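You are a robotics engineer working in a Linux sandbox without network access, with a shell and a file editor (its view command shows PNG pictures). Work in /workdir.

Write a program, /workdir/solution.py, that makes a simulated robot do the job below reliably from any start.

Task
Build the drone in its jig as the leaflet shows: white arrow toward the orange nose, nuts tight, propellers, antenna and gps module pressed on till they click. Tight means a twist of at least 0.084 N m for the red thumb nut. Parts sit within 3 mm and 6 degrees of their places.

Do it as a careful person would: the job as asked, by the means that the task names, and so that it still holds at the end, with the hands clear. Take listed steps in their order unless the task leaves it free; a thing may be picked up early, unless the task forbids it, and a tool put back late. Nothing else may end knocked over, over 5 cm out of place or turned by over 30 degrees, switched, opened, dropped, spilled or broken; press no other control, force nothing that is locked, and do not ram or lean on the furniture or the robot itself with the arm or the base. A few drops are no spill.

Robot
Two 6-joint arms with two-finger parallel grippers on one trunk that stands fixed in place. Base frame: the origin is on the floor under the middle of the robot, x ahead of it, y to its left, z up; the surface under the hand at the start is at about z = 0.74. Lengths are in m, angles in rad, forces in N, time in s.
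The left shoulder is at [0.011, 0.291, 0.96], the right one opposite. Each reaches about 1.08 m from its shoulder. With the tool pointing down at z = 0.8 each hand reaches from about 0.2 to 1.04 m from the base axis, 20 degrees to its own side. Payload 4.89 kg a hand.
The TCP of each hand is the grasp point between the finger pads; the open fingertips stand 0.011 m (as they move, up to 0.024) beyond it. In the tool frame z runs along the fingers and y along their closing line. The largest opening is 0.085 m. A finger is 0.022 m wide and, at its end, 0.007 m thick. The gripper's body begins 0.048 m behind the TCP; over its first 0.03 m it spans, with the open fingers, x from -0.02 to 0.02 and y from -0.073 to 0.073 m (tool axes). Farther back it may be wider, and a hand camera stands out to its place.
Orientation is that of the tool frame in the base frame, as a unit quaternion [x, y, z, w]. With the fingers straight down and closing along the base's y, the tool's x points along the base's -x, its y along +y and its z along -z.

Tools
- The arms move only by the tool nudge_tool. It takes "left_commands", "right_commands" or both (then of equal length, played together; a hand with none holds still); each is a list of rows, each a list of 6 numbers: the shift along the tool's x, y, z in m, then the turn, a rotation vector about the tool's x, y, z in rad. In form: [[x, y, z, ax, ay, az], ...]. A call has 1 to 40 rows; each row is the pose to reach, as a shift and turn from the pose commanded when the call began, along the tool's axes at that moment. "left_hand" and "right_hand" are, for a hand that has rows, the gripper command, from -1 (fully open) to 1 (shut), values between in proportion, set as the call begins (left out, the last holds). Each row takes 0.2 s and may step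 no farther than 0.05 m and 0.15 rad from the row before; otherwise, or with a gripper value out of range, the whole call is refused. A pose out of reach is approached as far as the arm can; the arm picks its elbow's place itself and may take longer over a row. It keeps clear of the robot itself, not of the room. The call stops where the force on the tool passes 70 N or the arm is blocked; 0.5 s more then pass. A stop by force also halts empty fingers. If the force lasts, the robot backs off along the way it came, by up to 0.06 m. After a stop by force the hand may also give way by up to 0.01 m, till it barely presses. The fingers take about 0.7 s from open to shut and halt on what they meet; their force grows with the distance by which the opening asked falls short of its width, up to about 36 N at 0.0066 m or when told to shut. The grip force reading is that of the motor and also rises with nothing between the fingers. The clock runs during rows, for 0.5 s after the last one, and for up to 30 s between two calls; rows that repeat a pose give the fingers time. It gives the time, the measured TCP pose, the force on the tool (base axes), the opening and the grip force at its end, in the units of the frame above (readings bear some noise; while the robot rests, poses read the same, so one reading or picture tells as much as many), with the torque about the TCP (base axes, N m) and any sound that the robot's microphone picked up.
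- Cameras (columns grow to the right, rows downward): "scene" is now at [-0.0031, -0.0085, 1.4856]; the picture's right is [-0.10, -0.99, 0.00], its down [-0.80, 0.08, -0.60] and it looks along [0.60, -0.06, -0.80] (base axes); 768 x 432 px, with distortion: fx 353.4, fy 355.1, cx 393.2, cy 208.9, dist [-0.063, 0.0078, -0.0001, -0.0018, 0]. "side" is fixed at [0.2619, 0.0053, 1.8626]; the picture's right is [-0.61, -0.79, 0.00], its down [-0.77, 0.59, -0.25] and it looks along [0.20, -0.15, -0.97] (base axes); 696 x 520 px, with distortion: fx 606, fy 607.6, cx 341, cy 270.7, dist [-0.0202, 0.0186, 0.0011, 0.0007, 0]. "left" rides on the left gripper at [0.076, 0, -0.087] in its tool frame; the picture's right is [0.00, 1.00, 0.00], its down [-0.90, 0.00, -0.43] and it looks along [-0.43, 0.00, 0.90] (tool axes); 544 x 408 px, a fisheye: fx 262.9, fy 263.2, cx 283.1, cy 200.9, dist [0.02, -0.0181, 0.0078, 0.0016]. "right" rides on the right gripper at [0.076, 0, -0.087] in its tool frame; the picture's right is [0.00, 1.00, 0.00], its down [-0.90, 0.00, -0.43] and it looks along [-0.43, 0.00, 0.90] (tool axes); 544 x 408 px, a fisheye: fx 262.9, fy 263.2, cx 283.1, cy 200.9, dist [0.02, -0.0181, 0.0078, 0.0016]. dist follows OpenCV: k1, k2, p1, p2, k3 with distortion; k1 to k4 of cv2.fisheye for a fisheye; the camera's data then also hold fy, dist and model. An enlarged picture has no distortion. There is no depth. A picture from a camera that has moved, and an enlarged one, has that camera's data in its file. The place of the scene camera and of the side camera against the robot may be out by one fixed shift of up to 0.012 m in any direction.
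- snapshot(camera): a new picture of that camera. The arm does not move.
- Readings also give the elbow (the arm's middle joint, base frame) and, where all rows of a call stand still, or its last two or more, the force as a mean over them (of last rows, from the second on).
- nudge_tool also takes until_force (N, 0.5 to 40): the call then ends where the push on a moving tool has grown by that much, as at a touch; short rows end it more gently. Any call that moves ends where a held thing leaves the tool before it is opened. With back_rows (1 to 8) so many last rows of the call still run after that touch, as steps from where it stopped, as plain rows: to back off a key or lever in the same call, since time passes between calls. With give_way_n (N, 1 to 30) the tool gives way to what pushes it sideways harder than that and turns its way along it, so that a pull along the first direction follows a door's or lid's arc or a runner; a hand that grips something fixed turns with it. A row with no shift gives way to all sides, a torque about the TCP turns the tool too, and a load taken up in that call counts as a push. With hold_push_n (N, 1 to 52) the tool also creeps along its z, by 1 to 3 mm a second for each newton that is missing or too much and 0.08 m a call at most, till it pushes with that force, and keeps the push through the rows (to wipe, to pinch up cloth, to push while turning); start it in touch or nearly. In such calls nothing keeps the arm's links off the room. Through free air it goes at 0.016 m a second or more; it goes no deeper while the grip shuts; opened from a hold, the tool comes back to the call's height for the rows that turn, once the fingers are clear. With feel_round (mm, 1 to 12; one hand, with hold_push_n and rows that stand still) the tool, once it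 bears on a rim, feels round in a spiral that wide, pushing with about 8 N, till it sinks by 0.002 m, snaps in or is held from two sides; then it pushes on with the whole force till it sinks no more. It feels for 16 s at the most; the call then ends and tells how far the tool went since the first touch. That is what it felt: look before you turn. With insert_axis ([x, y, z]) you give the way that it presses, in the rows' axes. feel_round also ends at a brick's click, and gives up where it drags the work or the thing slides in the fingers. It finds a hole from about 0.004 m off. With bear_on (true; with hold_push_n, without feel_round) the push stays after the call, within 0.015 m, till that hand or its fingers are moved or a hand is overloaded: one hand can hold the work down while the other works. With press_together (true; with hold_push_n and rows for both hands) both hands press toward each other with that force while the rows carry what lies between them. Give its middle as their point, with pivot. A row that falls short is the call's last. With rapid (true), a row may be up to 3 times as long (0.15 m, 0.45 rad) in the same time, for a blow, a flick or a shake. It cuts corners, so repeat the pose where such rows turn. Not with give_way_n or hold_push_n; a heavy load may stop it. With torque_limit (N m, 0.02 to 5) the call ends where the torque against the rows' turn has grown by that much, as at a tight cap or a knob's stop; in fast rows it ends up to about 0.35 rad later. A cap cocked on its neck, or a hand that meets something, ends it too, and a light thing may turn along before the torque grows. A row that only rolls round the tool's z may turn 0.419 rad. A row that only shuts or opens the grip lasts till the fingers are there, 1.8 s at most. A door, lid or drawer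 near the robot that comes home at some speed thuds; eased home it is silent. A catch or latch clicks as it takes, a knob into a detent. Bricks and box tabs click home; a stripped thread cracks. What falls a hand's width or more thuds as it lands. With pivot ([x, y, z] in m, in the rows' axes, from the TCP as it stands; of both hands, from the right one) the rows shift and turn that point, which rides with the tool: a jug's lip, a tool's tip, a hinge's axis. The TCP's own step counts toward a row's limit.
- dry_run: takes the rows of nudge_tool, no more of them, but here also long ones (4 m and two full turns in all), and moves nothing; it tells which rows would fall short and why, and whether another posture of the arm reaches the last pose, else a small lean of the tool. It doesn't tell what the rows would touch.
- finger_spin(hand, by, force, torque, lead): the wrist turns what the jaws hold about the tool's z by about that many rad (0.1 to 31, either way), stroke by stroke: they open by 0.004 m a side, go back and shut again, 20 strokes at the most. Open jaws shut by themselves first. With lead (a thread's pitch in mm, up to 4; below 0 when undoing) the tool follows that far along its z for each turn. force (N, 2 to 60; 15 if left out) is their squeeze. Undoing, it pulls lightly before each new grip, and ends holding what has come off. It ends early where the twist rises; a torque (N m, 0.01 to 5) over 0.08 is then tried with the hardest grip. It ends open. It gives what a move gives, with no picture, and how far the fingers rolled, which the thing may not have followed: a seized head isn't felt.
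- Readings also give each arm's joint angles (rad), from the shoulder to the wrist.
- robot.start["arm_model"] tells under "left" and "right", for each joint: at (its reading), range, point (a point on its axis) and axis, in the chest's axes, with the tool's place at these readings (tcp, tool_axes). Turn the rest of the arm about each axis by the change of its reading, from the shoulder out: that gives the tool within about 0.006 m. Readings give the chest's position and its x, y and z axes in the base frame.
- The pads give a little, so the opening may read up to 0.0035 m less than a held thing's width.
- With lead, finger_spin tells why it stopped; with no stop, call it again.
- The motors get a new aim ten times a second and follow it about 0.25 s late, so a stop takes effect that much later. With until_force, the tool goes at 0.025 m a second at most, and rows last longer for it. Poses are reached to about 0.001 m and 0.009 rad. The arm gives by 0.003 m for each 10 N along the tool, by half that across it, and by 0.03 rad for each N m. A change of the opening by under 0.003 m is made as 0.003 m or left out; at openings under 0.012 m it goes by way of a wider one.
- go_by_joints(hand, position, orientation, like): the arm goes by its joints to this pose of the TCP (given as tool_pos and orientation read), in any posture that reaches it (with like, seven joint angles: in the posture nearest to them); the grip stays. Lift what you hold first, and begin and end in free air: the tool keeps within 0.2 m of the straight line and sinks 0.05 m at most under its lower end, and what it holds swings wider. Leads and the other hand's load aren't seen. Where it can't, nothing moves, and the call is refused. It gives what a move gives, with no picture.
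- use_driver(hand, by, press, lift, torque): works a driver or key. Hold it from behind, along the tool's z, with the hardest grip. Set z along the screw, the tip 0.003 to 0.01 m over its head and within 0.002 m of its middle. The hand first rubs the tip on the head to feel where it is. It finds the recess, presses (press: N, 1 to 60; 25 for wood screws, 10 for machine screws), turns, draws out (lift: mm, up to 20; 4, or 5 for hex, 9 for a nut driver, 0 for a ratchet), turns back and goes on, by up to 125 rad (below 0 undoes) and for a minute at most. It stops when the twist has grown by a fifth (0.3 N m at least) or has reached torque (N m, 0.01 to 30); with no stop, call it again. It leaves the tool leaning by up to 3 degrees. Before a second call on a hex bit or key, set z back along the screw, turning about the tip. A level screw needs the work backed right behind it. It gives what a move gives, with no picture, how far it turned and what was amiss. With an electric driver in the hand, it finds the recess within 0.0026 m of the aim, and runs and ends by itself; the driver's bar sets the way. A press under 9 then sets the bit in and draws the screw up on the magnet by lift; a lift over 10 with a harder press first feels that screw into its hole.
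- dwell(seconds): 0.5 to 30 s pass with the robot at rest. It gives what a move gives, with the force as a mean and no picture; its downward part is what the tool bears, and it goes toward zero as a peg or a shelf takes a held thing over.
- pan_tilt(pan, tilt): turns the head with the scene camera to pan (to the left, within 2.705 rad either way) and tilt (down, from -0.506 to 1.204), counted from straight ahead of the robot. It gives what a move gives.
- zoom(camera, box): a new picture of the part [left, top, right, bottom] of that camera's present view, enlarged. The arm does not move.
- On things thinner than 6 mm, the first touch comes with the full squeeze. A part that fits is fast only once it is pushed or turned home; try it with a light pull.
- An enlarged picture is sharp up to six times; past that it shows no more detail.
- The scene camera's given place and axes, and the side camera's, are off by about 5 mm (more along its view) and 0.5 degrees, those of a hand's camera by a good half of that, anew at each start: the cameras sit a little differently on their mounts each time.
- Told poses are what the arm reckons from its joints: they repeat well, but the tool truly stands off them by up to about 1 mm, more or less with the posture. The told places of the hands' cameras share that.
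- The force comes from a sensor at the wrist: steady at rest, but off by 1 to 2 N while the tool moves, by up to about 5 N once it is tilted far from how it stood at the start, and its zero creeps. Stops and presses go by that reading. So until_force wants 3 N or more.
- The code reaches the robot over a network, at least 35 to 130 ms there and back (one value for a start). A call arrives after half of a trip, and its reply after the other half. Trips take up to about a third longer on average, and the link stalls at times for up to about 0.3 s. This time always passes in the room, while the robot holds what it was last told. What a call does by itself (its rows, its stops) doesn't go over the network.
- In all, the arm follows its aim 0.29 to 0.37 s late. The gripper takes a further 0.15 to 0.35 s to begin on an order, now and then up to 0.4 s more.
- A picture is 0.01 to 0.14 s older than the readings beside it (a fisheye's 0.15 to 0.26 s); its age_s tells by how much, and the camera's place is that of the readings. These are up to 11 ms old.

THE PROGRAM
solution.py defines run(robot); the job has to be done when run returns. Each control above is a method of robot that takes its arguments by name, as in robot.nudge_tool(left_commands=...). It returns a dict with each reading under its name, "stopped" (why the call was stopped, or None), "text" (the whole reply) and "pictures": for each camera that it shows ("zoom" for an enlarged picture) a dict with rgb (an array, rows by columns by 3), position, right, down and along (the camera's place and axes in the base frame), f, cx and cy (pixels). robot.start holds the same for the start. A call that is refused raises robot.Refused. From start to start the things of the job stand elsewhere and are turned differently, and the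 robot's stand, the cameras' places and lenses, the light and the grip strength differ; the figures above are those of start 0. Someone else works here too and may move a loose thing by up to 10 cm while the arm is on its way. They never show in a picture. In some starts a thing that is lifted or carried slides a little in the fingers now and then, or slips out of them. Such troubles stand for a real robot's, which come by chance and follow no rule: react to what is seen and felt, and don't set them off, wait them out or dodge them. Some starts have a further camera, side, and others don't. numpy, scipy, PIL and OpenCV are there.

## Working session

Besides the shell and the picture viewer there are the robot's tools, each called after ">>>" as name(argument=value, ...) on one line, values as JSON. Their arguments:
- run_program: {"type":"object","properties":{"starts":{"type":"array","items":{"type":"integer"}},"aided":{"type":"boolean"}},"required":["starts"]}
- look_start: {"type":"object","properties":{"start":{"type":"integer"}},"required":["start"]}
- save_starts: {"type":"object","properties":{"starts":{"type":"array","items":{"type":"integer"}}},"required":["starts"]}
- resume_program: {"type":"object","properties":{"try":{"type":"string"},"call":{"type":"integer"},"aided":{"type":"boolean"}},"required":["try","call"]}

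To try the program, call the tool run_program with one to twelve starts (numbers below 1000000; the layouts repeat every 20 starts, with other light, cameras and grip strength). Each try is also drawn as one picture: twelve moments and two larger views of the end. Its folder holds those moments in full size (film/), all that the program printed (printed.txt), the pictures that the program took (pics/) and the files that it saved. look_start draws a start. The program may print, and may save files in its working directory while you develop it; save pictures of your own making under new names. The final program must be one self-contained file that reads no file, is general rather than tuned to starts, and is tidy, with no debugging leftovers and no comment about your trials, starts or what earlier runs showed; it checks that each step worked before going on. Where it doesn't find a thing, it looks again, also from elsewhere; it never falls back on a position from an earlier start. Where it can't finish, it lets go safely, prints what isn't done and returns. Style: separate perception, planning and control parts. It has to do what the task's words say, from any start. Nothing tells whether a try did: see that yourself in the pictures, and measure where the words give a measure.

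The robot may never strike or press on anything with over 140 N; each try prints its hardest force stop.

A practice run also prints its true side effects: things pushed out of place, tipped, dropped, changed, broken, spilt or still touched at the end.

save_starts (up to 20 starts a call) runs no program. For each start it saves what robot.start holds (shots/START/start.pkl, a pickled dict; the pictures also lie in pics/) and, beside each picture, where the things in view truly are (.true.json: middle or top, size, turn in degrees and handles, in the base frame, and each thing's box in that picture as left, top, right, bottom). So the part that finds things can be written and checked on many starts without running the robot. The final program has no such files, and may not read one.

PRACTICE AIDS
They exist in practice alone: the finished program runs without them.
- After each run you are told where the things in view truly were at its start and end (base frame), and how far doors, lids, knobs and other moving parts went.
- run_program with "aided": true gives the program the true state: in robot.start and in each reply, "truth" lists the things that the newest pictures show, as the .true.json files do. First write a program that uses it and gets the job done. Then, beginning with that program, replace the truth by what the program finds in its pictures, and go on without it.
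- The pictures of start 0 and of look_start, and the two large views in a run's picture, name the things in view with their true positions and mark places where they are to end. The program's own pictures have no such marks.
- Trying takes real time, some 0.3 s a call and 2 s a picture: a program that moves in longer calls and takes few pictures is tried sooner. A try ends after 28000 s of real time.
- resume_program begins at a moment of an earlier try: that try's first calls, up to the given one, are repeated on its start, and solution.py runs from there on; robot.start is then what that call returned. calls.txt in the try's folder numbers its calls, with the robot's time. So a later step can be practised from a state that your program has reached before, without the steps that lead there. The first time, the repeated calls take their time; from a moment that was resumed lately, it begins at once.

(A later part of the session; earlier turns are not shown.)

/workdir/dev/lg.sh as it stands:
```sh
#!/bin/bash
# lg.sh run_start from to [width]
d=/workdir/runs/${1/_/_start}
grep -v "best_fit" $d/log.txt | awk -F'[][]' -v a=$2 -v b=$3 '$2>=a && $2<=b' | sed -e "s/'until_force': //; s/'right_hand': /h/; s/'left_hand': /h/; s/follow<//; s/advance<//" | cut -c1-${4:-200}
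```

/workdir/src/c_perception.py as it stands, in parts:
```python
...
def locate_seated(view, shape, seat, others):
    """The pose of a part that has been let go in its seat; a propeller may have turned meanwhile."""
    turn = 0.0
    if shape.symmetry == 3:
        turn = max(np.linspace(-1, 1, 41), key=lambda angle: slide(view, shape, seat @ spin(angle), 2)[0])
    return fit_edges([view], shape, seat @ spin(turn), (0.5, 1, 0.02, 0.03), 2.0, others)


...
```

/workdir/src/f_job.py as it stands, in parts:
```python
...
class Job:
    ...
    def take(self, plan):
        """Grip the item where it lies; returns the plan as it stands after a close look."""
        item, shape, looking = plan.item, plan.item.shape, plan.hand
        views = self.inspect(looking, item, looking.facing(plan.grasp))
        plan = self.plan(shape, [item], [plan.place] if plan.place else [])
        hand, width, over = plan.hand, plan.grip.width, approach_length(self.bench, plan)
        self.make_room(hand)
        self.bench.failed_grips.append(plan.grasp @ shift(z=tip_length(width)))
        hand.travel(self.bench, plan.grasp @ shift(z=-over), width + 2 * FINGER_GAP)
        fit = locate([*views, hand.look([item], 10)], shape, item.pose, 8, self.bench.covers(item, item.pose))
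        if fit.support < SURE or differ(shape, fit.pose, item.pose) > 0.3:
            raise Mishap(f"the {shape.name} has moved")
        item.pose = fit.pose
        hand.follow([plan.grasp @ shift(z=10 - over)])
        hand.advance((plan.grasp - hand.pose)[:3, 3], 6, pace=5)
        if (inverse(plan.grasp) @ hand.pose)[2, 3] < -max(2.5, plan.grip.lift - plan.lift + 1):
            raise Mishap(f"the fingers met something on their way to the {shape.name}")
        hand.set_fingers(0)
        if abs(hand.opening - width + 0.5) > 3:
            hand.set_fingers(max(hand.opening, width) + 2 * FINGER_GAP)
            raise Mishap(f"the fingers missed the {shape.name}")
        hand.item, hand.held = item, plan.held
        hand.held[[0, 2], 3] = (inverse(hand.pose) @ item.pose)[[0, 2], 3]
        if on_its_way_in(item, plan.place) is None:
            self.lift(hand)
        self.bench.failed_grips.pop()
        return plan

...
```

>>> run_program(starts=[21,22,23,24,27,28,29,33,34,35,36,37])

```text
start 21: the program ran to its end; ended at 829 s after 570 calls; force stops 0; side effects: none; picture: runs/019_start21/film.png
truly, at the start (base frame, m): motor arm middle [0.716, 0.011, 0.766], turned -6.0 degrees; motor arm middle [0.745, 0.138, 0.771], turned 90.0 degrees; motor arm middle [0.799, 0.188, 0.766], turned -89.0 degrees; motor arm middle [0.915, 0.169, 0.766], turned 156.0 degrees; silver clamp plate middle [0.91, -0.25, 0.76], turned -90.0 degrees; blue speed controller middle [0.712, -0.208, 0.754], turned 145.0 degrees; green flight controller middle [0.733, -0.305, 0.754], turned -90.0 degrees; orange camera pod middle [0.818, -0.248, 0.762], turned -90.0 degrees; teal tail mount middle [0.815, -0.35, 0.762], turned -90.0 degrees;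 top plate middle [0.91, -0.352, 0.762], turned -90.0 degrees; red thumb nut middle [0.794, -0.131, 0.755], turned 156.0 degrees; red thumb nut middle [0.692, -0.362, 0.755], turned 140.0 degrees; red thumb nut middle [0.675, -0.33, 0.755], turned 79.0 degrees; red thumb nut middle [0.645, -0.28, 0.755], turned -64.0 degrees; white gps module middle [0.733, -0.368, 0.757], turned -90.0 degrees; push-in antenna middle [0.67, -0.442, 0.784], turned -90.0 degrees
truly, at the end (base frame, m): motor arm middle [0.749, -0.024, 0.771], turned 136.0 degrees; motor arm middle [0.843, -0.023, 0.771], turned 45.0 degrees; motor arm middle [0.843, -0.117, 0.771], turned -45.0 degrees; motor arm middle [0.75, -0.117, 0.771], turned -134.0 degrees; silver clamp plate middle [0.796, -0.07, 0.769], turned -90.0 degrees; blue speed controller middle [0.8, -0.07, 0.775], turned -90.0 degrees; green flight controller middle [0.796, -0.07, 0.784], turned -90.0 degrees; orange camera pod middle [0.748, -0.07, 0.782], turned -90.0 degrees; teal tail mount middle [0.839, -0.07, 0.782], turned -90.0 degrees; top plate middle [0.796, -0.07, 0.798], turned -90.0 degrees; red thumb nut middle [0.764, -0.102, 0.807], turned 130.0 degrees; red thumb nut middle [0.764, -0.038, 0.807], turned 172.0 degrees; red thumb nut middle [0.828, -0.038, 0.807], turned 135.0 degrees; red thumb nut middle [0.828, -0.102, 0.807], turned -66.0 degrees; white gps module middle [0.796, -0.07, 0.805], turned -90.0 degrees; push-in antenna middle [0.848, -0.07, 0.812], turned -60.0 degrees
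The drone is built.

start 22: the program ran to its end; ended at 1085 s after 729 calls; force stops 0; side effects: none; picture: runs/019_start22/film.png
truly, at the start (base frame, m): motor arm middle [0.549, 0.213, 0.764], turned 18.0 degrees; motor arm middle [0.573, 0.341, 0.766], turned -133.0 degrees; motor arm middle [0.72, 0.288, 0.771], turned 90.0 degrees; motor arm middle [0.804, 0.286, 0.771], turned 57.0 degrees; silver clamp plate middle [0.81, -0.1, 0.76], turned -90.0 degrees; blue speed controller middle [0.637, -0.082, 0.754], turned -90.0 degrees; green flight controller middle [0.596, -0.153, 0.754], turned -55.0 degrees; orange camera pod middle [0.718, -0.098, 0.762], turned -90.0 degrees; teal tail mount middle [0.715, -0.2, 0.762], turned 16.0 degrees; top plate middle [0.81, -0.202, 0.762], turned -90.0 degrees; red thumb nut middle [0.609, -0.02, 0.755], turned -101.0 degrees; red thumb nut middle [0.558, -0.254, 0.755], turned -34.0 degrees; red thumb nut middle [0.57, 0.015, 0.755], turned -130.0 degrees; red thumb nut middle [0.603, 0.01, 0.755], turned -108.0 degrees; white gps module middle [0.614, -0.24, 0.757], turned -44.0 degrees; push-in antenna middle [0.57, -0.292, 0.784], turned -90.0 degrees
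truly, at the end (base frame, m): motor arm middle [0.65, 0.127, 0.771], turned 134.0 degrees; motor arm middle [0.742, 0.126, 0.771], turned 45.0 degrees; motor arm middle [0.649, 0.034, 0.771], turned -135.0 degrees; motor arm middle [0.742, 0.033, 0.771], turned -45.0 degrees; silver clamp plate middle [0.695, 0.08, 0.769], turned 179.0 degrees; blue speed controller middle [0.699, 0.08, 0.775], turned -90.0 degrees; green flight controller middle [0.695, 0.08, 0.784], turned -90.0 degrees; orange camera pod middle [0.648, 0.08, 0.782], turned -90.0 degrees; teal tail mount middle [0.739, 0.08, 0.782], turned -90.0 degrees; top plate middle [0.695, 0.08, 0.798], turned -90.0 degrees; red thumb nut middle [0.663, 0.112, 0.807], turned -93.0 degrees; red thumb nut middle [0.727, 0.112, 0.807], turned 23.0 degrees; red thumb nut middle [0.663, 0.048, 0.807], turned -129.0 degrees; red thumb nut middle [0.727, 0.048, 0.807], turned -132.0 degrees; white gps module middle [0.695, 0.08, 0.804], turned -90.0 degrees; push-in antenna middle [0.747, 0.08, 0.812], turned -60.0 degrees
The drone is built.

start 23: the program ran to its end; ended at 1775 s after 1215 calls; force stops 0; side effects: none; picture: runs/019_start23/film.png
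truly, at the start (base frame, m): motor arm middle [0.57, 0.138, 0.771], turned 90.0 degrees; motor arm middle [0.591, -0.072, 0.766], turned 82.0 degrees; motor arm middle [0.686, 0.189, 0.766], turned -45.0 degrees; motor arm middle [0.767, 0.026, 0.766], turned -147.0 degrees; silver clamp plate middle [0.81, -0.25, 0.76], turned -90.0 degrees; blue speed controller middle [0.626, -0.225, 0.754], turned -169.0 degrees; green flight controller middle [0.617, -0.321, 0.754], turned -68.0 degrees; orange camera pod middle [0.73, -0.214, 0.762], turned -92.0 degrees; teal tail mount middle [0.714, -0.35, 0.762], turned -90.0 degrees; top plate middle [0.81, -0.352, 0.762], turned -90.0 degrees; red thumb nut middle [0.685, 0.009, 0.755], turned -84.0 degrees; red thumb nut middle [0.542, -0.14, 0.755], turned -120.0 degrees; red thumb nut middle [0.595, -0.158, 0.755], turned 112.0 degrees; red thumb nut middle [0.56, -0.369, 0.755], turned -90.0 degrees; white gps module middle [0.6, -0.389, 0.757], turned -156.0 degrees; push-in antenna middle [0.57, -0.442, 0.784], turned -90.0 degrees
truly, at the end (base frame, m): motor arm middle [0.742, -0.117, 0.771], turned -45.0 degrees; motor arm middle [0.65, -0.023, 0.771], turned 134.0 degrees; motor arm middle [0.648, -0.116, 0.771], turned -135.0 degrees; motor arm middle [0.743, -0.024, 0.771], turned 43.0 degrees; silver clamp plate middle [0.695, -0.07, 0.769], turned -1.0 degrees; blue speed controller middle [0.699, -0.07, 0.775], turned -90.0 degrees; green flight controller middle [0.695, -0.069, 0.784], turned -91.0 degrees; orange camera pod middle [0.648, -0.069, 0.782], turned -90.0 degrees; teal tail mount middle [0.739, -0.07, 0.782], turned -90.0 degrees; top plate middle [0.696, -0.069, 0.798], turned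 -91.0 degrees; red thumb nut middle [0.663, -0.038, 0.807], turned -83.0 degrees; red thumb nut middle [0.727, -0.102, 0.807], turned -141.0 degrees; red thumb nut middle [0.663, -0.102, 0.803], turned -98.0 degrees; red thumb nut middle [0.727, -0.038, 0.807], turned -96.0 degrees; white gps module middle [0.695, -0.069, 0.804], turned 179.0 degrees; push-in antenna middle [0.749, -0.07, 0.826], turned 71.0 degrees
Giving up: too many mishaps in a row. Not mounted: 1 antenna, 2 pink p

start 24: the program ran to its end; ended at 1188 s after 728 calls; force stops 0; side effects: none; picture: runs/019_start24/film.png
truly, at the start (base frame, m): motor arm middle [0.682, 0.112, 0.771], turned -108.0 degrees; motor arm middle [0.751, 0.118, 0.771], turned -79.0 degrees; motor arm middle [0.82, 0.188, 0.771], turned 90.0 degrees; motor arm middle [0.951, 0.246, 0.76], turned 30.0 degrees; silver clamp plate middle [0.91, -0.2, 0.76], turned -90.0 degrees; blue speed controller middle [0.737, -0.182, 0.754], turned -90.0 degrees; green flight controller middle [0.733, -0.255, 0.754], turned -90.0 degrees; orange camera pod middle [0.818, -0.198, 0.762], turned -90.0 degrees; teal tail mount middle [0.814, -0.3, 0.762], turned -90.0 degrees; top plate middle [0.91, -0.302, 0.762], turned -90.0 degrees; red thumb nut middle [0.675, 0.001, 0.755], turned -142.0 degrees; red thumb nut middle [0.668, -0.308, 0.755], turned -106.0 degrees; red thumb nut middle [0.702, -0.077, 0.755], turned 95.0 degrees; red thumb nut middle [0.692, -0.275, 0.755], turned 20.0 degrees; white gps module middle [0.767, -0.332, 0.757], turned 29.0 degrees; push-in antenna middle [0.67, -0.392, 0.784], turned -90.0 degrees
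truly, at the end (base frame, m): motor arm middle [0.843, 0.025, 0.771], turned 43.0 degrees; motor arm middle [0.75, 0.027, 0.771], turned 135.0 degrees; motor arm middle [0.842, -0.067, 0.771], turned -45.0 degrees; motor arm middle [0.749, -0.066, 0.771], turned -135.0 degrees; silver clamp plate middle [0.795, -0.02, 0.769], turned -91.0 degrees; blue speed controller middle [0.8, -0.02, 0.775], turned -91.0 degrees; green flight controller middle [0.795, -0.02, 0.784], turned -91.0 degrees; orange camera pod middle [0.748, -0.019, 0.782], turned -91.0 degrees; teal tail mount middle [0.839, -0.021, 0.782], turned -91.0 degrees; top plate middle [0.796, -0.019, 0.798], turned -91.0 degrees; red thumb nut middle [0.764, 0.012, 0.807], turned -130.0 degrees; red thumb nut middle [0.828, 0.011, 0.807], turned -80.0 degrees; red thumb nut middle [0.763, -0.052, 0.807], turned 85.0 degrees; red thumb nut middle [0.827, -0.053, 0.807], turned 22.0 degrees; white gps module middle [0.796, -0.019, 0.804], turned -1.0 degrees; push-in antenna middle [0.848, -0.021, 0.812], turned -60.0 degrees
The drone is built.

start 27: the program ran to its end; ended at 352 s after 170 calls; force stops 0; side effects: kit arm4 is still touched; picture: runs/019_start27/film.png
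truly, at the start (base frame, m): motor arm middle [0.621, 0.296, 0.762], turned -63.0 degrees; motor arm middle [0.633, 0.098, 0.762], turned 40.0 degrees; motor arm middle [0.766, 0.244, 0.766], turned 8.0 degrees; motor arm middle [0.922, 0.484, 0.756], turned 177.0 degrees; silver clamp plate middle [0.91, -0.15, 0.76], turned -90.0 degrees; blue speed controller middle [0.737, -0.132, 0.754], turned -90.0 degrees; green flight controller middle [0.728, -0.197, 0.754], turned 127.0 degrees; orange camera pod middle [0.818, -0.148, 0.762], turned -90.0 degrees; teal tail mount middle [0.814, -0.25, 0.762], turned -90.0 degrees; top plate middle [0.91, -0.252, 0.762], turned -90.0 degrees; red thumb nut middle [0.789, -0.042, 0.755], turned -164.0 degrees; red thumb nut middle [0.672, -0.088, 0.755], turned -111.0 degrees; red thumb nut middle [0.653, 0.013, 0.755], turned 56.0 degrees; red thumb nut middle [0.639, -0.297, 0.755], turned 121.0 degrees; white gps module middle [0.733, -0.268, 0.757], turned -90.0 degrees; push-in antenna middle [0.67, -0.342, 0.784], turned -90.0 degrees
truly, at the end (base frame, m): motor arm middle [0.841, 0.078, 0.771], turned 46.0 degrees; motor arm middle [0.749, -0.016, 0.771], turned -135.0 degrees; motor arm middle [0.749, 0.077, 0.771], turned 135.0 degrees; motor arm middle [0.815, 0.06, 0.839], turned 7.0 degrees; silver clamp plate middle [0.91, -0.15, 0.76], turned -90.0 degrees; blue speed controller middle [0.737, -0.132, 0.754], turned -90.0 degrees; green flight controller middle [0.728, -0.197, 0.754], turned 127.0 degrees; orange camera pod middle [0.818, -0.148, 0.762], turned -90.0 degrees; teal tail mount middle [0.814, -0.25, 0.762], turned -90.0 degrees; top plate middle [0.91, -0.252, 0.762], turned -90.0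 degrees; red thumb nut middle [0.789, -0.042, 0.755], turned -164.0 degrees; red thumb nut middle [0.672, -0.088, 0.755], turned -111.0 degrees; red thumb nut middle [0.653, 0.013, 0.755], turned 56.0 degrees; red thumb nut middle [0.639, -0.297, 0.755], turned 121.0 degrees; white gps module middle [0.733, -0.268, 0.757], turned -90.0 degrees; push-in antenna middle [0.67, -0.342, 0.784], turned -90.0 degrees
~~~~~~~~~~~~~~^~~~~~~~~~~~~~~~~~~~~~~~~~~~~
ValueError: operands could

start 28: the program ran to its end; ended at 942 s after 512 calls; force stops 0; side effects: none; picture: runs/019_start28/film.png
truly, at the start (base frame, m): motor arm middle [0.701, 0.242, 0.771], turned 111.0 degrees; motor arm middle [0.67, 0.087, 0.766], turned 62.0 degrees; motor arm middle [0.824, 0.149, 0.766], turned 116.0 degrees; motor arm middle [0.953, 0.17, 0.766], turned 93.0 degrees; silver clamp plate middle [0.91, -0.15, 0.76], turned -90.0 degrees; blue speed controller middle [0.751, -0.117, 0.754], turned -120.0 degrees; green flight controller middle [0.742, -0.185, 0.754], turned 171.0 degrees; orange camera pod middle [0.818, -0.148, 0.762], turned -90.0 degrees; teal tail mount middle [0.814, -0.25, 0.762], turned -90.0 degrees; top plate middle [0.91, -0.252, 0.762], turned -90.0 degrees; red thumb nut middle [0.665, -0.034, 0.755], turned 124.0 degrees; red thumb nut middle [0.689, -0.204, 0.755], turned -118.0 degrees; red thumb nut middle [0.733, -0.061, 0.755], turned 164.0 degrees; red thumb nut middle [0.658, -0.22, 0.755], turned -12.0 degrees; white gps module middle [0.754, -0.25, 0.757], turned 8.0 degrees; push-in antenna middle [0.67, -0.342, 0.784], turned -90.0 degrees
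truly, at the end (base frame, m): motor arm middle [0.842, -0.015, 0.771], turned -43.0 degrees; motor arm middle [0.749, 0.077, 0.771], turned 135.0 degrees; motor arm middle [0.842, 0.077, 0.771], turned 45.0 degrees; motor arm middle [0.748, -0.015, 0.771], turned -137.0 degrees; silver clamp plate middle [0.795, 0.031, 0.769], turned 1.0 degrees; blue speed controller middle [0.799, 0.03, 0.775], turned -90.0 degrees; green flight controller middle [0.794, -0.024, 0.754], turned 145.0 degrees; orange camera pod middle [0.818, -0.148, 0.762], turned -90.0 degrees; teal tail mount middle [0.814, -0.25, 0.762], turned -90.0 degrees; top plate middle [0.91, -0.252, 0.762], turned -90.0 degrees; red thumb nut middle [0.665, -0.034, 0.755], turned 124.0 degrees; red thumb nut middle [0.689, -0.204, 0.755], turned -118.0 degrees; red thumb nut middle [0.684, -0.068, 0.755], turned 169.0 degrees; red thumb nut middle [0.658, -0.22, 0.755], turned -12.0 degrees; white gps module middle [0.754, -0.25, 0.757], turned 8.0 degrees; push-in antenna middle [0.67, -0.342, 0.784], turned -90.0 degrees
Giving up: too many mishaps in a row. Not mounted: 1 flight controller

start 29: the program ran to its end; ended at 1057 s after 626 calls; force stops 0; side effects: none; picture: runs/019_start29/film.png
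truly, at the start (base frame, m): motor arm middle [0.638, 0.211, 0.766], turned -86.0 degrees; motor arm middle [0.756, 0.235, 0.771], turned 106.0 degrees; motor arm middle [0.82, 0.238, 0.771], turned 90.0 degrees; motor arm middle [0.915, 0.189, 0.766], turned 54.0 degrees; silver clamp plate middle [0.91, -0.15, 0.76], turned -90.0 degrees; blue speed controller middle [0.722, -0.143, 0.754], turned -162.0 degrees; green flight controller middle [0.733, -0.205, 0.754], turned -90.0 degrees; orange camera pod middle [0.813, -0.131, 0.762], turned -1.0 degrees; teal tail mount middle [0.793, -0.209, 0.762], turned 91.0 degrees; top plate middle [0.91, -0.252, 0.762], turned -90.0 degrees; red thumb nut middle [0.684, 0.035, 0.755], turned -41.0 degrees; red thumb nut middle [0.641, -0.269, 0.755], turned 161.0 degrees; red thumb nut middle [0.797, 0.093, 0.755], turned 85.0 degrees; red thumb nut middle [0.692, -0.211, 0.755], turned 75.0 degrees; white gps module middle [0.715, -0.27, 0.757], turned -114.0 degrees; push-in antenna middle [0.67, -0.342, 0.784], turned -90.0 degrees
truly, at the end (base frame, m): motor arm middle [0.781, -0.087, 0.771], turned -136.0 degrees; motor arm middle [0.78, 0.004, 0.771], turned 138.0 degrees; motor arm middle [0.875, 0.005, 0.771], turned 43.0 degrees; motor arm middle [0.875, -0.087, 0.771], turned -44.0 degrees; silver clamp plate middle [0.828, -0.04, 0.769], turned 1.0 degrees; blue speed controller middle [0.832, -0.04, 0.775], turned -89.0 degrees; green flight controller middle [0.828, -0.04, 0.784], turned -89.0 degrees; orange camera pod middle [0.78, -0.041, 0.782], turned -89.0 degrees; teal tail mount middle [0.871, -0.04, 0.782], turned -89.0 degrees; top plate middle [0.824, 0.208, 0.753], turned 173.0 degrees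; red thumb nut middle [0.716, -0.035, 0.755], turned -41.0 degrees; red thumb nut middle [0.673, -0.339, 0.755], turned 161.0 degrees; red thumb nut middle [0.829, 0.023, 0.755], turned 85.0 degrees; red thumb nut middle [0.724, -0.281, 0.755], turned 75.0 degrees; white gps module middle [0.747, -0.34, 0.757], turned -114.0 degrees; push-in antenna middle [0.703, -0.412, 0.784], turned -89.0 degrees
Giving up: too many mishaps in a row. Not mounted: 1 top plate, 4 thum

start 33: the program ran to its end; ended at 1631 s after 1003 calls; force stops 0; side effects: none; picture: runs/019_start33/film.png
truly, at the start (base frame, m): motor arm middle [0.48, 0.054, 0.763], turned 59.0 degrees; motor arm middle [0.627, 0.052, 0.771], turned 93.0 degrees; motor arm middle [0.67, 0.088, 0.771], turned 90.0 degrees; motor arm middle [0.728, -0.128, 0.766], turned 87.0 degrees; silver clamp plate middle [0.76, -0.3, 0.76], turned -90.0 degrees; blue speed controller middle [0.582, -0.23, 0.754], turned -7.0 degrees; green flight controller middle [0.583, -0.355, 0.754], turned -90.0 degrees; orange camera pod middle [0.67, -0.242, 0.762], turned 104.0 degrees; teal tail mount middle [0.664, -0.4, 0.762], turned -90.0 degrees; top plate middle [0.76, -0.402, 0.762], turned -90.0 degrees; red thumb nut middle [0.537, -0.02, 0.755], turned 14.0 degrees; red thumb nut middle [0.557, -0.13, 0.755], turned 49.0 degrees; red thumb nut middle [0.507, -0.21, 0.755], turned 91.0 degrees; red thumb nut middle [0.538, -0.313, 0.755], turned -26.0 degrees; white gps module middle [0.583, -0.418, 0.757], turned -90.0 degrees; push-in antenna middle [0.52, -0.492, 0.784], turned -90.0 degrees
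truly, at the end (base frame, m): motor arm middle [0.598, -0.166, 0.771], turned -135.0 degrees; motor arm middle [0.599, -0.073, 0.771], turned 135.0 degrees; motor arm middle [0.692, -0.073, 0.771], turned 45.0 degrees; motor arm middle [0.692, -0.167, 0.771], turned -45.0 degrees; silver clamp plate middle [0.646, -0.12, 0.769], turned -90.0 degrees; blue speed controller middle [0.65, -0.12, 0.775], turned -90.0 degrees; green flight controller middle [0.645, -0.12, 0.784], turned -90.0 degrees; orange camera pod middle [0.598, -0.12, 0.782], turned -90.0 degrees; teal tail mount middle [0.689, -0.12, 0.782], turned -90.0 degrees; top plate middle [0.645, -0.12, 0.798], turned -90.0 degrees; red thumb nut middle [0.613, -0.088, 0.807], turned 8.0 degrees; red thumb nut middle [0.677, -0.088, 0.807], turned 45.0 degrees; red thumb nut middle [0.677, -0.152, 0.807], turned 87.0 degrees; red thumb nut middle [0.613, -0.152, 0.807], turned 1.0 degrees; white gps module middle [0.645, -0.12, 0.805], turned -90.0 degrees; push-in antenna middle [0.698, -0.12, 0.812], turned -156.0 degrees
The drone is built.

start 34: the program ran to its end; ended at 756 s after 393 calls; force stops 0; side effects: kit clamp is still touched; picture: runs/019_start34/film.png
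truly, at the start (base frame, m): motor arm middle [0.654, 0.131, 0.766], turned -99.0 degrees; motor arm middle [0.676, 0.269, 0.766], turned -59.0 degrees; motor arm middle [0.82, 0.238, 0.771], turned 90.0 degrees; motor arm middle [0.925, 0.16, 0.771], turned -53.0 degrees; silver clamp plate middle [0.91, -0.15, 0.76], turned -90.0 degrees; blue speed controller middle [0.739, -0.091, 0.754], turned -5.0 degrees; green flight controller middle [0.717, -0.177, 0.754], turned -81.0 degrees; orange camera pod middle [0.817, -0.129, 0.762], turned 13.0 degrees; teal tail mount middle [0.814, -0.25, 0.762], turned -90.0 degrees; top plate middle [0.91, -0.252, 0.762], turned -90.0 degrees; red thumb nut middle [0.745, 0.133, 0.755], turned 27.0 degrees; red thumb nut middle [0.712, 0.07, 0.755], turned 15.0 degrees; red thumb nut middle [0.766, -0.041, 0.755], turned 180.0 degrees; red thumb nut middle [0.692, -0.285, 0.755], turned 171.0 degrees; white gps module middle [0.765, -0.29, 0.757], turned -179.0 degrees; push-in antenna middle [0.67, -0.342, 0.784], turned -90.0 degrees
truly, at the end (base frame, m): motor arm middle [0.843, -0.014, 0.771], turned -41.0 degrees; motor arm middle [0.748, 0.077, 0.771], turned 135.0 degrees; motor arm middle [0.841, 0.077, 0.771], turned 45.0 degrees; motor arm middle [0.749, -0.016, 0.771], turned -135.0 degrees; silver clamp plate middle [0.715, 0.196, 0.967], turned -156.0 degrees; blue speed controller middle [0.694, -0.108, 0.754], turned 60.0 degrees; green flight controller middle [0.717, -0.177, 0.754], turned -82.0 degrees; orange camera pod middle [0.817, -0.129, 0.762], turned 13.0 degrees; teal tail mount middle [0.814, -0.25, 0.762], turned -90.0 degrees; top plate middle [0.91, -0.252, 0.762], turned -90.0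 degrees; red thumb nut middle [0.744, 0.133, 0.755], turned 28.0 degrees; red thumb nut middle [0.712, 0.07, 0.755], turned 15.0 degrees; red thumb nut middle [0.766, -0.041, 0.755], turned 180.0 degrees; red thumb nut middle [0.692, -0.285, 0.755], turned 171.0 degrees; white gps module middle [0.765, -0.29, 0.757], turned -179.0 degrees; push-in antenna middle [0.67, -0.342, 0.784], turned -90.0 degrees
Giving up: too many mishaps in a row. Not mounted: 1 clamp plate, 1 sp
The hands aren't clear yet: the right hand fell short.
The hands aren't clear yet: the right hand fell short.
The hands aren't clear yet: the right hand fell short.

start 35: the program ran to its end; ended at 1287 s after 813 calls; force stops 0; side effects: none; picture: runs/019_start35/film.png
truly, at the start (base frame, m): motor arm middle [0.607, 0.263, 0.771], turned -31.0 degrees; motor arm middle [0.695, 0.288, 0.771], turned 90.0 degrees; motor arm middle [0.769, 0.248, 0.771], turned 131.0 degrees; motor arm middle [0.876, 0.186, 0.766], turned -106.0 degrees; silver clamp plate middle [0.86, -0.1, 0.76], turned -90.0 degrees; blue speed controller middle [0.687, -0.082, 0.754], turned -90.0 degrees; green flight controller middle [0.683, -0.155, 0.754], turned -90.0 degrees; orange camera pod middle [0.769, -0.072, 0.762], turned -118.0 degrees; teal tail mount middle [0.766, -0.19, 0.762], turned 80.0 degrees; top plate middle [0.86, -0.202, 0.762], turned -90.0 degrees; red thumb nut middle [0.617, 0.172, 0.755], turned -5.0 degrees; red thumb nut middle [0.701, 0.01, 0.755], turned 34.0 degrees; red thumb nut middle [0.657, 0.008, 0.755], turned 96.0 degrees; red thumb nut middle [0.619, -0.137, 0.755], turned 2.0 degrees; white gps module middle [0.706, -0.219, 0.757],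 turned 94.0 degrees; push-in antenna middle [0.62, -0.292, 0.784], turned -90.0 degrees
truly, at the end (base frame, m): motor arm middle [0.699, 0.128, 0.771], turned 134.0 degrees; motor arm middle [0.793, 0.035, 0.771], turned -42.0 degrees; motor arm middle [0.699, 0.035, 0.771], turned -136.0 degrees; motor arm middle [0.792, 0.126, 0.771], turned 44.0 degrees; silver clamp plate middle [0.746, 0.081, 0.769], turned 0.0 degrees; blue speed controller middle [0.749, 0.081, 0.775], turned -90.0 degrees; green flight controller middle [0.745, 0.081, 0.784], turned -90.0 degrees; orange camera pod middle [0.698, 0.081, 0.782], turned -90.0 degrees; teal tail mount middle [0.789, 0.081, 0.782], turned -90.0 degrees; top plate middle [0.746, 0.081, 0.798], turned 180.0 degrees; red thumb nut middle [0.778, 0.113, 0.807], turned -11.0 degrees; red thumb nut middle [0.714, 0.113, 0.807], turned 36.0 degrees; red thumb nut middle [0.714, 0.049, 0.807], turned 4.0 degrees; red thumb nut middle [0.778, 0.049, 0.807], turned -10.0 degrees; white gps module middle [0.746, 0.081, 0.804], turned 90.0 degrees; push-in antenna middle [0.798, 0.081, 0.812], turned -60.0 degrees
The drone is built.

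start 36: the program ran to its end; ended at 1335 s after 905 calls; force stops 0; side effects: none; picture: runs/019_start36/film.png
truly, at the start (base frame, m): motor arm middle [0.503, 0.0, 0.766], turned -71.0 degrees; motor arm middle [0.491, 0.109, 0.766], turned 28.0 degrees; motor arm middle [0.515, 0.217, 0.766], turned 167.0 degrees; motor arm middle [0.692, 0.125, 0.771], turned -60.0 degrees; silver clamp plate middle [0.71, -0.2, 0.76], turned -90.0 degrees; blue speed controller middle [0.537, -0.182, 0.754], turned -90.0 degrees; green flight controller middle [0.533, -0.255, 0.754], turned -90.0 degrees; orange camera pod middle [0.602, -0.197, 0.762], turned -99.0 degrees; teal tail mount middle [0.615, -0.3, 0.762], turned -90.0 degrees; top plate middle [0.71, -0.302, 0.762], turned -90.0 degrees; red thumb nut middle [0.481, -0.286, 0.755], turned -98.0 degrees; red thumb nut middle [0.47, -0.125, 0.755], turned -104.0 degrees; red thumb nut middle [0.55, -0.128, 0.755], turned 144.0 degrees; red thumb nut middle [0.482, -0.207, 0.755], turned -86.0 degrees; white gps module middle [0.533, -0.318, 0.757], turned -90.0 degrees; push-in antenna middle [0.47, -0.392, 0.784], turned -90.0 degrees
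truly, at the end (base frame, m): motor arm middle [0.549, 0.027, 0.771], turned 136.0 degrees; motor arm middle [0.642, 0.026, 0.771], turned 45.0 degrees; motor arm middle [0.549, -0.066, 0.771], turned -135.0 degrees; motor arm middle [0.642, -0.067, 0.771], turned -45.0 degrees; silver clamp plate middle [0.595, -0.019, 0.769], turned -90.0 degrees; blue speed controller middle [0.599, -0.02, 0.775], turned -90.0 degrees; green flight controller middle [0.595, -0.02, 0.784], turned -90.0 degrees; orange camera pod middle [0.549, -0.019, 0.782], turned -90.0 degrees; teal tail mount middle [0.639, -0.02, 0.782], turned -90.0 degrees; top plate middle [0.596, -0.02, 0.798], turned -90.0 degrees; red thumb nut middle [0.628, 0.012, 0.807], turned -112.0 degrees; red thumb nut middle [0.564, 0.012, 0.807], turned -104.0 degrees; red thumb nut middle [0.563, -0.052, 0.807], turned 142.0 degrees; red thumb nut middle [0.627, -0.052, 0.807], turned -93.0 degrees; white gps module middle [0.596, -0.02, 0.804], turned -90.0 degrees; push-in antenna middle [0.736, -0.04, 0.758], turned -96.0 degrees
Giving up: too many mishaps in a row. Not mounted: 1 antenna, 2 pink p

start 37: the program ran to its end; ended at 856 s after 586 calls; force stops 0; side effects: none; picture: runs/019_start37/film.png
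truly, at the start (base frame, m): motor arm middle [0.587, -0.011, 0.766], turned 124.0 degrees; motor arm middle [0.645, 0.138, 0.771], turned 90.0 degrees; motor arm middle [0.726, 0.195, 0.766], turned -113.0 degrees; motor arm middle [0.816, 0.023, 0.766], turned -84.0 degrees; silver clamp plate middle [0.81, -0.25, 0.76], turned -90.0 degrees; blue speed controller middle [0.637, -0.232, 0.754], turned -90.0 degrees; green flight controller middle [0.623, -0.297, 0.754], turned 54.0 degrees; orange camera pod middle [0.718, -0.208, 0.762], turned 52.0 degrees; teal tail mount middle [0.7, -0.338, 0.762], turned -98.0 degrees; top plate middle [0.81, -0.352, 0.762], turned -90.0 degrees; red thumb nut middle [0.728, -0.146, 0.755], turned -177.0 degrees; red thumb nut middle [0.548, -0.083, 0.755], turned -175.0 degrees; red thumb nut middle [0.539, -0.151, 0.755], turned 94.0 degrees; red thumb nut middle [0.568, -0.323, 0.755], turned -79.0 degrees; white gps module middle [0.633, -0.368, 0.757], turned -90.0 degrees; push-in antenna middle [0.57, -0.442, 0.784], turned -90.0 degrees
truly, at the end (base frame, m): motor arm middle [0.649, -0.117, 0.771], turned -135.0 degrees; motor arm middle [0.65, -0.024, 0.771], turned 136.0 degrees; motor arm middle [0.743, -0.117, 0.771], turned -45.0 degrees; motor arm middle [0.742, -0.024, 0.771], turned 45.0 degrees; silver clamp plate middle [0.696, -0.071, 0.769], turned 0.0 degrees; blue speed controller middle [0.7, -0.07, 0.775], turned -90.0 degrees; green flight controller middle [0.696, -0.07, 0.784], turned -90.0 degrees; orange camera pod middle [0.648, -0.07, 0.782], turned -90.0 degrees; teal tail mount middle [0.74, -0.07, 0.782], turned -90.0 degrees; top plate middle [0.696, -0.07, 0.798], turned -89.0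 degrees; red thumb nut middle [0.664, -0.038, 0.807], turned -98.0 degrees; red thumb nut middle [0.728, -0.102, 0.807], turned 172.0 degrees; red thumb nut middle [0.728, -0.038, 0.807], turned 81.0 degrees; red thumb nut middle [0.664, -0.102, 0.807], turned -67.0 degrees; white gps module middle [0.696, -0.07, 0.804], turned -89.0 degrees; push-in antenna middle [0.748, -0.07, 0.812], turned -60.0 degrees
The drone is built.
```

```bash
cd /workdir; python3 dev/sm.py 019 | sed -e 's/ has slipped out of fingers/ slip/g; s/fingers met something on their way to/met/g; s/isn.t where it was seen/notseen/g; s/doesn.t sit in its place/nosit/g; s/motor arm/arm/g; s/thumb nut/nut/g; s/ plate//g; s/ propeller/P/g; s/flight controller/FC/g; s/speed controller/ESC/g' | cut -c1-1400; grep -A22 Traceback runs/019_start27/log.txt | cut -c1-160 | tail -22
```

```text
019_start21 a^0 a^0 a^17 a^17  <94:nudge_tool was refused: row 1 steps farther than a row can> a^57 _a^0 C^0 E^0 F^0 P^0 [217:gap33.0]T^0 O^0  <263:top slip> O^0 [292:gap9.8]n^0  <314:nut slip> n^0 n^0 n <371:nut has moved> n^0 n^0  <413:nut slip> n^0 G^0 A^0 p^0 y^0 y^0 p^9  The drone is built. cpu 87 real 1914
019_start22 a^0 a^0 a^0 n^0 _n^0 _a^0  <124:arm slip> a^115 _a^57 _a^0 C^0  <201:clamp slip> C^0  <228:clamp slip> C <251:met clamp> C <274:met clamp> C^0 _C^9 E^0 F^0 P^0 [386:gap21.6]~T^0 O^0 n^0 n^0 n^0  <482:nut slip> n^0 n^0 G^0 A^0 p^0 y^0  <610:yellowP slip> y^0  <637:yellowP slip> y^0 [671:gap9.3]p^0 y^0  The drone is built. cpu 163 real 2374
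019_start23 a^0 a^0 a^0 n^0 _a^0 C^0  <127:clamp slip> C <150:fingers missed clamp> C <173:met clamp> C^0 E^0 F^0  <240:FC slip> F^0  <266:FC slip> F^0 P^0 T^0 O^0 n^0 n^0  <387:nut slip> n^0  <413:nut slip> n^0 n^0 n^0  <479:nut slip> n <500:met nut> n^0 G^0 A^0  <565:antenna slip> A^9  <606:antenna nosit> A^0 _A^0  <659:antenna nosit> A^0 _A^0  <711:antenna nosit> A^0 _A^0  <764:antenna nosit> A^0 _A^0  <817:antenna nosit> A^0 _A^0  <856:antenna slip> A^0  <895:antenna nosit> A^0 _A^0  <948:antenna nosit> A^0 _A^0  <1001:antenna nosit> A^0 _A^0  <1054:antenna nosit> A^0 _A^0  <1107:antenna nosit> A^0 _A^0  <1159:antenna nosit> A^0 _A^0  <1212:antenna nosit>  <1212:too many mishaps in a row>  Giving up: too many mishaps in a row. No cpu 173 real 3038
019_start24 a^0  <38:arm slip> a^57 _a^0  <80:arm slip> a^0 a^0  <130:arm slip> a^0 a^9 n^0 _a^0 C^0 E^0 F^0 P^0 T^0  <310:tail mount slip> T^9 O^0 n^0 n^0  <383:nut slip> n^0 n^0  <423:nut slip> n^0  <450:nut slip> n <474:nut slip> n^0 n <512:nut notseen> n^0 G^0 A^9 p^0  <590:pinkP slip> p^0  <615:pinkP slip> p^0 [646:gap7.4]y^0 y^0 p^9  The drone is built. cpu 236 real 2375
019_start27 a^0 a^9  <59:arm slip> a^0 a^0 a^0 _a^9  <141:arm slip> a^115  <167:nudge_tool was refused: row 1 steps farther than a row can>  CRASH@169 ValueError: operands could not be broadcast together with shapes (0,) (6,)  ~~~~~~~~~~~~~~^~~~~~~~~~~~~~~~~~~~~~~~~~ cpu 124 real 668
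019_start28 a^0 a^0 a^9 n^0 _a^14 _a^0 C^0 [150:gap24.4]E^0  <172:ESC slip> E^0 F^0  <218:FC slip> F <242:met FC> F <264:met FC> F <286:met FC> F <308:met FC> F <331:met FC> F <352:met FC> F <376:met FC> F <397:met FC> F <420:met FC> F <443:met FC> F <466:met FC> F <488:met FC> F <509:met FC>  <509:too many mishaps in a row>  Giving up: too many mishaps in a row. No cpu 315 real 2017
019_start29 a^0 a^0 a^0 a^0  <93:arm slip> a^9  <119:arm slip> a^9 C^0  <165:clamp slip> C^0 E^0 F^0 P^0 [251:gap33.2]T^9 [280:gap32.2]~O^0  <305:top slip> O^0  <330:top slip> O^9  <358:base isn't seen in its place> _O^0  <383:top slip> O <405:met top> O^0  <431:base isn't seen in its place> _O^0  <457:base isn't seen in its place> _O^0  <483:base isn't seen in its place> _O^0  <509:base isn't seen in its place> _O <532:fingers missed top> O <552:fingers missed top> O^0  <575:base isn't seen in its place> _O^0  <599:top slip> O <623:fingers missed top>  <623:too many mishaps in a row>  Giving up: too many mishaps in a row. No cpu 176 real 2214
019_start33 a^0  <37:arm slip> a^57 _a^0  <78:arm slip> a^0  <105:arm slip> a^57  <132:right hand fell short>  <134:right hand fell short>  <136:right hand fell short>  <138:right hand fell short>  <140:right hand fell short>  <142:right hand fell short>  <144:right hand fell short>  <146:right hand fell short> _a^0 a^9 a^0  <226:no arm is seen> E^0 _a <259:fingers missed arm> a^0 C^0  <306:clamp slip> C <330:fingers missed clamp> C <352:met clamp> C^9 E^0 F^0 P^0 T^0 O^0 n^0 n^0 n <518:nut notseen> n^0 n^0 G^0 A^0  <595:antenna slip> A^72 _A^129 _A^57  <653:antenna slip> A^57  <679:tail mount isn't seen in its place>  <681:nudge_tool was refused: row 1 steps farther than a row can> _A^0  <722:antenna nosit> A^0  <753:antenna nosit> A^0 _A^0  <806:antenna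 nosit> A^115 _A^57  <848:antenna slip> A^57  <876:tail mount isn't seen in its place> _A^0 p^0 y^0 y^0 p^0  The drone is built. cpu 282 real 2941
019_start34 a^0  <37:arm slip> a <59:met arm> a^0 a^0  <106:arm slip> a^0 a^9  <153:arm slip> a^29 _a^9  <196:arm slip> a^9 E^0 _a^9 C^0  <276:clamp slip> C <300:fingers missed clamp> C <321:met clamp> C <344:met clamp> C^0  <369:right hand fell short>  <371:right hand fell short>  <373:right hand fell short>  <375:right hand fell short>  <377:right hand fell short>  <379:right hand fell short>  <381:right hand fell short>  <383:right hand fell short>  <385:right hand fell short>  <387:right hand fell short>  <387:too many mishaps in a row>  Giving up: too many mishaps in a row. No <389:right hand fell short>  The hands aren't clear yet: the right ha <391:right hand fell short>  The hands aren't clear yet: the right ha <393:right hand fell short>  The hands aren't clear yet: the right ha cpu 221 real 1438
019_start35 a^0 a^0 a^0  <79:arm slip> a^17  <106:arm slip> a^72 _a^0 n <165:met nut> n^0 _n^0 _a^0 C^0  <236:clamp slip> C^0 E^0 F^0 P^0  <322:camera pod slip> P^43 _P^0 T^0 O^0  <408:top slip> O <431:met top> O <456:fingers missed top> O <478:met top> O^14 _O^0 n^0  <536:nut slip> n^29 _n^0 n^0 n^0 [619:gap9.2]~n^0 G^0  <664:gps module slip> G^0 A^9 p^0 y^0 y^0 p^0  The drone is built. cpu 202 real 2741
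019_start36 a^0 a^0 a^0 a^0  <99:arm slip> a^14 _a^0 C^0 E^0 F^0 P^0  <216:camera pod slip> P^0 T <256:fingers missed tail mount> T^0 O^0 n^0 n^0 n^0 n^0  <366:nut slip> n^0 G^0 A^0  <429:antenna slip> A^57  <454:tail mount isn't seen in its place> _A^0  <491:antenna nosit> A^0 _A^0  <543:antenna nosit> A^0  <573:antenna nosit> A^0 _A^0  <627:antenna nosit> A^0  <656:antenna nosit> A^0  <686:antenna nosit> A^0 _A^0  <740:antenna nosit> A^0 _A^0  <792:antenna nosit> A^0 _A^0  <833:antenna slip> A^57  <861:antenna slip> A <885:met antenna> A <902:met antenna>  <902:too many mishaps in a row>  Giving up: too many mishaps in a row. No cpu 140 real 2464
019_start37 a^0 a^0 a^0 a^0 C^0 E^0  <139:ESC slip> E^17 F^0 P^0 T^0 O^0 n^0  <265:nut slip> n^29 _n^0 [308:gap7.7]n^0 [334:gap8.6]n^0 n <373:fingers missed nut> n^0 G^0 A^0 p^0  <455:pinkP slip> p^0 y^0 p^0 y^0  <547:yellowP slip> y^0  The drone is built. cpu 84 real 1972
  File "solution.py", line 2199, in run
    try: _run(robot)
         ~~~~^^^^^^^
  File "solution.py", line 2062, in run
    Job(robot).run()
    ~~~~~~~~~~~~~~^^
  File "solution.py", line 2048, in run
    self.do(places)
    ~~~~~~~^^^^^^^^
  File "solution.py", line 2163, in _jdo
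    if places[0].shape.name not in _OPT['skip']: _do(self, places)
                                                 ~~~^^^^^^^^^^^^^^
  File "solution.py", line 2037, in do
    self.persist(lambda _: self.fill_one(empty))
    ~~~~~~~~~~~~^^^^^^^^^^^^^^^^^^^^^^^^^^^^^^^^
  File "solution.py", line 2027, in persist
    self.recover(setbacks)
    ~~~~~~~~~~~~^^^^^^^^^^
  File "solution.py", line 2017, in recover
    self.free_hands()
    ~~~~~~~~~~~~~~~^^
  File "solution.py", line 1994, in free_hands
```

```bash
cd /workdir/dev && grep -A40 Traceback ../runs/019_start27/log.txt | cut -c1-160 | tail -19; ./lg.sh 019_27 160 170 190 | grep -v "fit locate<"; ./lg.sh 019_21 88 96 190 | grep -v "fit locate<"; ./lg.sh 019_33 126 150 190 | grep -v "fit locate<\|PRINT" | head -40
```

```text
  File "solution.py", line 1994, in free_hands
    self.put_aside(hand)
    ~~~~~~~~~~~~~~^^^^^^
  File "solution.py", line 1846, in put_aside
    hand.travel(self.bench, shift(z=16) @ spot @ inverse(hand.held))
    ~~~~~~~~~~~^^^^^^^^^^^^^^^^^^^^^^^^^^^^^^^^^^^^^^^^^^^^^^^^^^^^^
  File "solution.py", line 1606, in travel
    self.follow([*self.way_over(bench, target, opening), target], opening)
    ~~~~~~~~~~~^^^^^^^^^^^^^^^^^^^^^^^^^^^^^^^^^^^^^^^^^^^^^^^^^^^^^^^^^^^
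  File "solution.py", line 2183, in _hfollow
    return _follow(self, corners, opening, within)
  File "solution.py", line 1590, in follow
    reply = self.play(poses[:count], opening, rapid=True)
  File "solution.py", line 1581, in play
    rows = np.array([untwist(inverse(self.pose) @ p) for p in poses]) * [1e-3, 1e-3, 1e-3, 1, 1, 1]
           ~~~~~~~~~~~~~~~~~~~~~~~~~~~~~~~~~~~~~~~~~~~~~~~~~~~~~~~~~~~^~~~~~~~~~~~~~~~~~~~~~~~~~~~~
ValueError: operands could not be broadcast together with shapes (0,) (6,) 

[169] PRINT ~~~~~~~~~~~~~~^~~~~~~~~~~~~~~~~~~~~~~~~~~~~
[161] t339 l travel r5 {h0.308} -> (884.7,-9.3,823.6 y31.2 l14.9) F[1.3, 1.1, 0.9] w29.6 
[163] t341 l take r3  -> (890.8,-19.3,813.4 y25.6 l10.7) F[1.0, 0.5, 0.5] w29.6 
[164] t343 l take r6 {6} -> (896.8,-16.4,786.1 y25.6 l10.7) F[0.7, 0.7, 0.4] w29.6 
[165] t344 l set_fingers<take r1 {h1.0} -> (896.4,-16.4,786.1 y25.0 l10.8) F[2.0, 0.0, 1.4] w23.6 
[166] t346 l pull<lift r5 {12} -> (896.2,-16.5,810.2 y25.1 l10.7) F[0.6, 0.9, -0.1] w23.6 
[166]    plan left ASIDE at [62.4, 0.3, 24.4] side -90 lean 115 lift 0.0 cost 100.6 item (851.0,31.5,770.5 y-64.1 l104.2)
[167] t349 l travel r17  -> (856.8,72.4,842.5 y98.4 l23.4) F[0.2, -0.1, -0.1] w23.6 
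[167] MISHAP nudge_tool was refused: row 1 steps farther than a row can; nothing moved
[167] PRINT Trying again: nudge_tool was refused: row 1 steps farther than a row can; nothing moved.
[168] t351 l pull<lift r5 {12} -> (854.4,73.5,864.9 y98.3 l23.3) F[0.0, -0.1, -0.3] w23.6 
[169] t352 l travel r14  -> (854.5,73.5,864.8 y98.3 l23.3) F[0.2, -0.2, -0.3] w23.6 
[169] Traceback (most recent call last):
[169] PRINT ~~~~~~~~~~~~~~^~~~~~~~~~~~~~~~~~~~~~~~~~~~~
[169] END cpu 124 real 668
[89] t135 l take r3  -> (894.0,179.6,823.0 y-22.9 l10.4) F[0.3, 0.0, 1.6] w18.8 
[90] t138 l take r9 {6} -> (900.0,174.5,779.9 y-23.0 l10.4) F[-0.7, -0.3, 0.9] w18.8 
[91] t139 l set_fingers<take r1 {h1.0} -> (900.0,174.6,780.2 y-23.0 l10.4) F[-0.5, -0.4, 1.8] w14.4 
[92] t140 l pull<lift r5 {12} -> (899.8,174.6,803.4 y-23.0 l10.4) F[0.1, -0.5, 0.5] w14.4 
[92]    plan left mount at [31.0, 0.0, -3.0] side 180 lean 17 lift 0.0 cost 6.8 item (932.2,159.9,754.6 y156.3 l7.6)
[93] t144 l travel r15  -> (818.2,23.0,818.2 y-168.4 l14.0) F[0.3, -0.7, 0.6] w14.0 
[94] t146 l travel r11  -> (800.4,-7.2,840.5 y161.4 l13.7) F[0.7, -0.8, 0.3] w14.0 
[94]    DROP motor arm row 24/30 at (765.5,4.9,817.1 y-18.8 l3.5)
[94] MISHAP nudge_tool was refused: row 1 steps farther than a row can; nothing moved
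[94] PRINT Trying again: nudge_tool was refused: row 1 steps farther than a row can; nothing moved.
[95] t147 l set_fingers<let_go r1 {h0.482} -> (800.4,-7.2,840.3 y161.5 l13.9) F[0.6, -0.6, 0.6] w22.0 
[96] t148 l let_go r3  -> (799.9,-7.2,845.8 y161.5 l13.7) F[-0.5, -1.0, -0.3] w22.0 
[127] t266 r take r3  -> (758.0,-36.6,791.4 y-39.9 l39.9) F[0.4, 0.4, 0.9] w29.6 
[128] t267 r take r4 {6} -> (750.8,-28.7,778.3 y-39.8 l39.9) F[0.1, 1.4, 0.8] w29.6 
[129] t269 r set_fingers<take r1 {h1.0} -> (750.4,-28.5,778.4 y-40.0 l40.0) F[-0.7, 2.2, 1.8] w23.5 
[130] t271 r pull<lift r5 {12} -> (750.1,-28.8,802.1 y-39.8 l39.9) F[-0.2, 0.4, 0.6] w23.5 
[130]    plan right ASIDE at [62.4, -3.4, 15.8] side -90 lean 57 lift 1.5 cost 30.3 item (686.1,-52.3,759.1 y46.6 l96.8)
[131] t275 r travel r17  -> (678.6,99.1,811.3 y-176.4 l25.2) F[0.9, -0.9, 0.7] w23.5 
[132] t276 r travel r9  -> (677.5,99.5,811.5 y-177.5 l25.5) F[0.8, -0.1, 0.8] w23.5 
[132] MISHAP the right hand fell short
[133] t278 r pull<lift r5 {12} -> (675.6,98.3,835.0 y-177.5 l25.2) F[0.0, -0.6, -0.3] w23.5 
[134] t279 r travel r11  -> (675.6,98.3,834.9 y-177.5 l25.2) F[0.1, -0.7, -0.5] w23.5 
[134] MISHAP the right hand fell short
[135] t280 r pull<lift r5 {12} -> (674.1,97.4,854.0 y-177.4 l24.8) F[0.6, -0.3, 0.2] w23.5 
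[136] t282 r travel r11  -> (673.3,97.6,853.8 y-178.9 l25.1) F[0.2, -0.6, -0.4] w23.5 
[136] MISHAP the right hand fell short
[137] t283 r pull<lift r5 {12} -> (671.4,96.3,871.9 y-178.9 l24.9) F[0.4, -0.3, 0.2] w23.5 
[138] t284 r travel r11  -> (669.6,97.6,870.9 y179.7 l25.2) F[-0.4, -0.8, 0.5] w23.5 
[138] MISHAP the right hand fell short
[139] t286 r pull<lift r5 {12} -> (667.8,96.2,884.7 y179.6 l25.1) F[0.4, 0.2, 0.4] w23.5 
[140] t287 r travel r11  -> (666.6,97.4,883.3 y178.1 l25.7) F[0.4, 0.1, 0.5] w23.5 
[140] MISHAP the right hand fell short
[141] t288 r pull<lift r5 {12} -> (665.1,96.3,897.5 y178.3 l25.4) F[0.2, 0.3, 0.6] w23.5 
[142] t289 r travel r11  -> (661.8,98.1,894.7 y174.8 l26.6) F[0.5, 0.0, 0.3] w23.5 
[142] MISHAP the right hand fell short
[143] t291 r pull<lift r5 {12} -> (660.3,97.0,909.2 y174.9 l26.2) F[0.9, -0.6, 0.2] w23.5 
[144] t292 r travel r11  -> (657.9,99.2,906.1 y171.9 l27.3) F[1.2, 0.3, 0.8] w23.5 
[144] MISHAP the right hand fell short
[145] t294 r pull<lift r5 {12} -> (656.2,97.9,920.1 y171.9 l27.0) F[-0.1, 0.3, -0.2] w23.5 
[146] t295 r travel r10  -> (654.3,100.9,917.0 y168.6 l28.3) F[0.3, 0.0, 0.8] w23.5 
[146] MISHAP the right hand fell short
[147] t297 r pull<lift r5 {12} -> (652.7,99.5,930.4 y168.6 l28.1) F[0.7, 0.5, 0.1] w23.5 
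[148] t300 r travel r10  -> (641.3,168.7,808.0 y107.3 l57.7) F[0.7, 1.2, 1.6] w23.5 
[149] t303 r put_aside r17 {3} -> (641.4,169.0,791.9 y107.3 l57.8) F[0.0, 0.8, 1.9] w23.5 STOP row 15 (right hand): touch
[150] t304 r set_fingers<let_go r1 {h0.259} -> (641.3,169.0,791.9 y107.3 l57.8) F[-0.2, 0.4, 1.1] w32.0 
```

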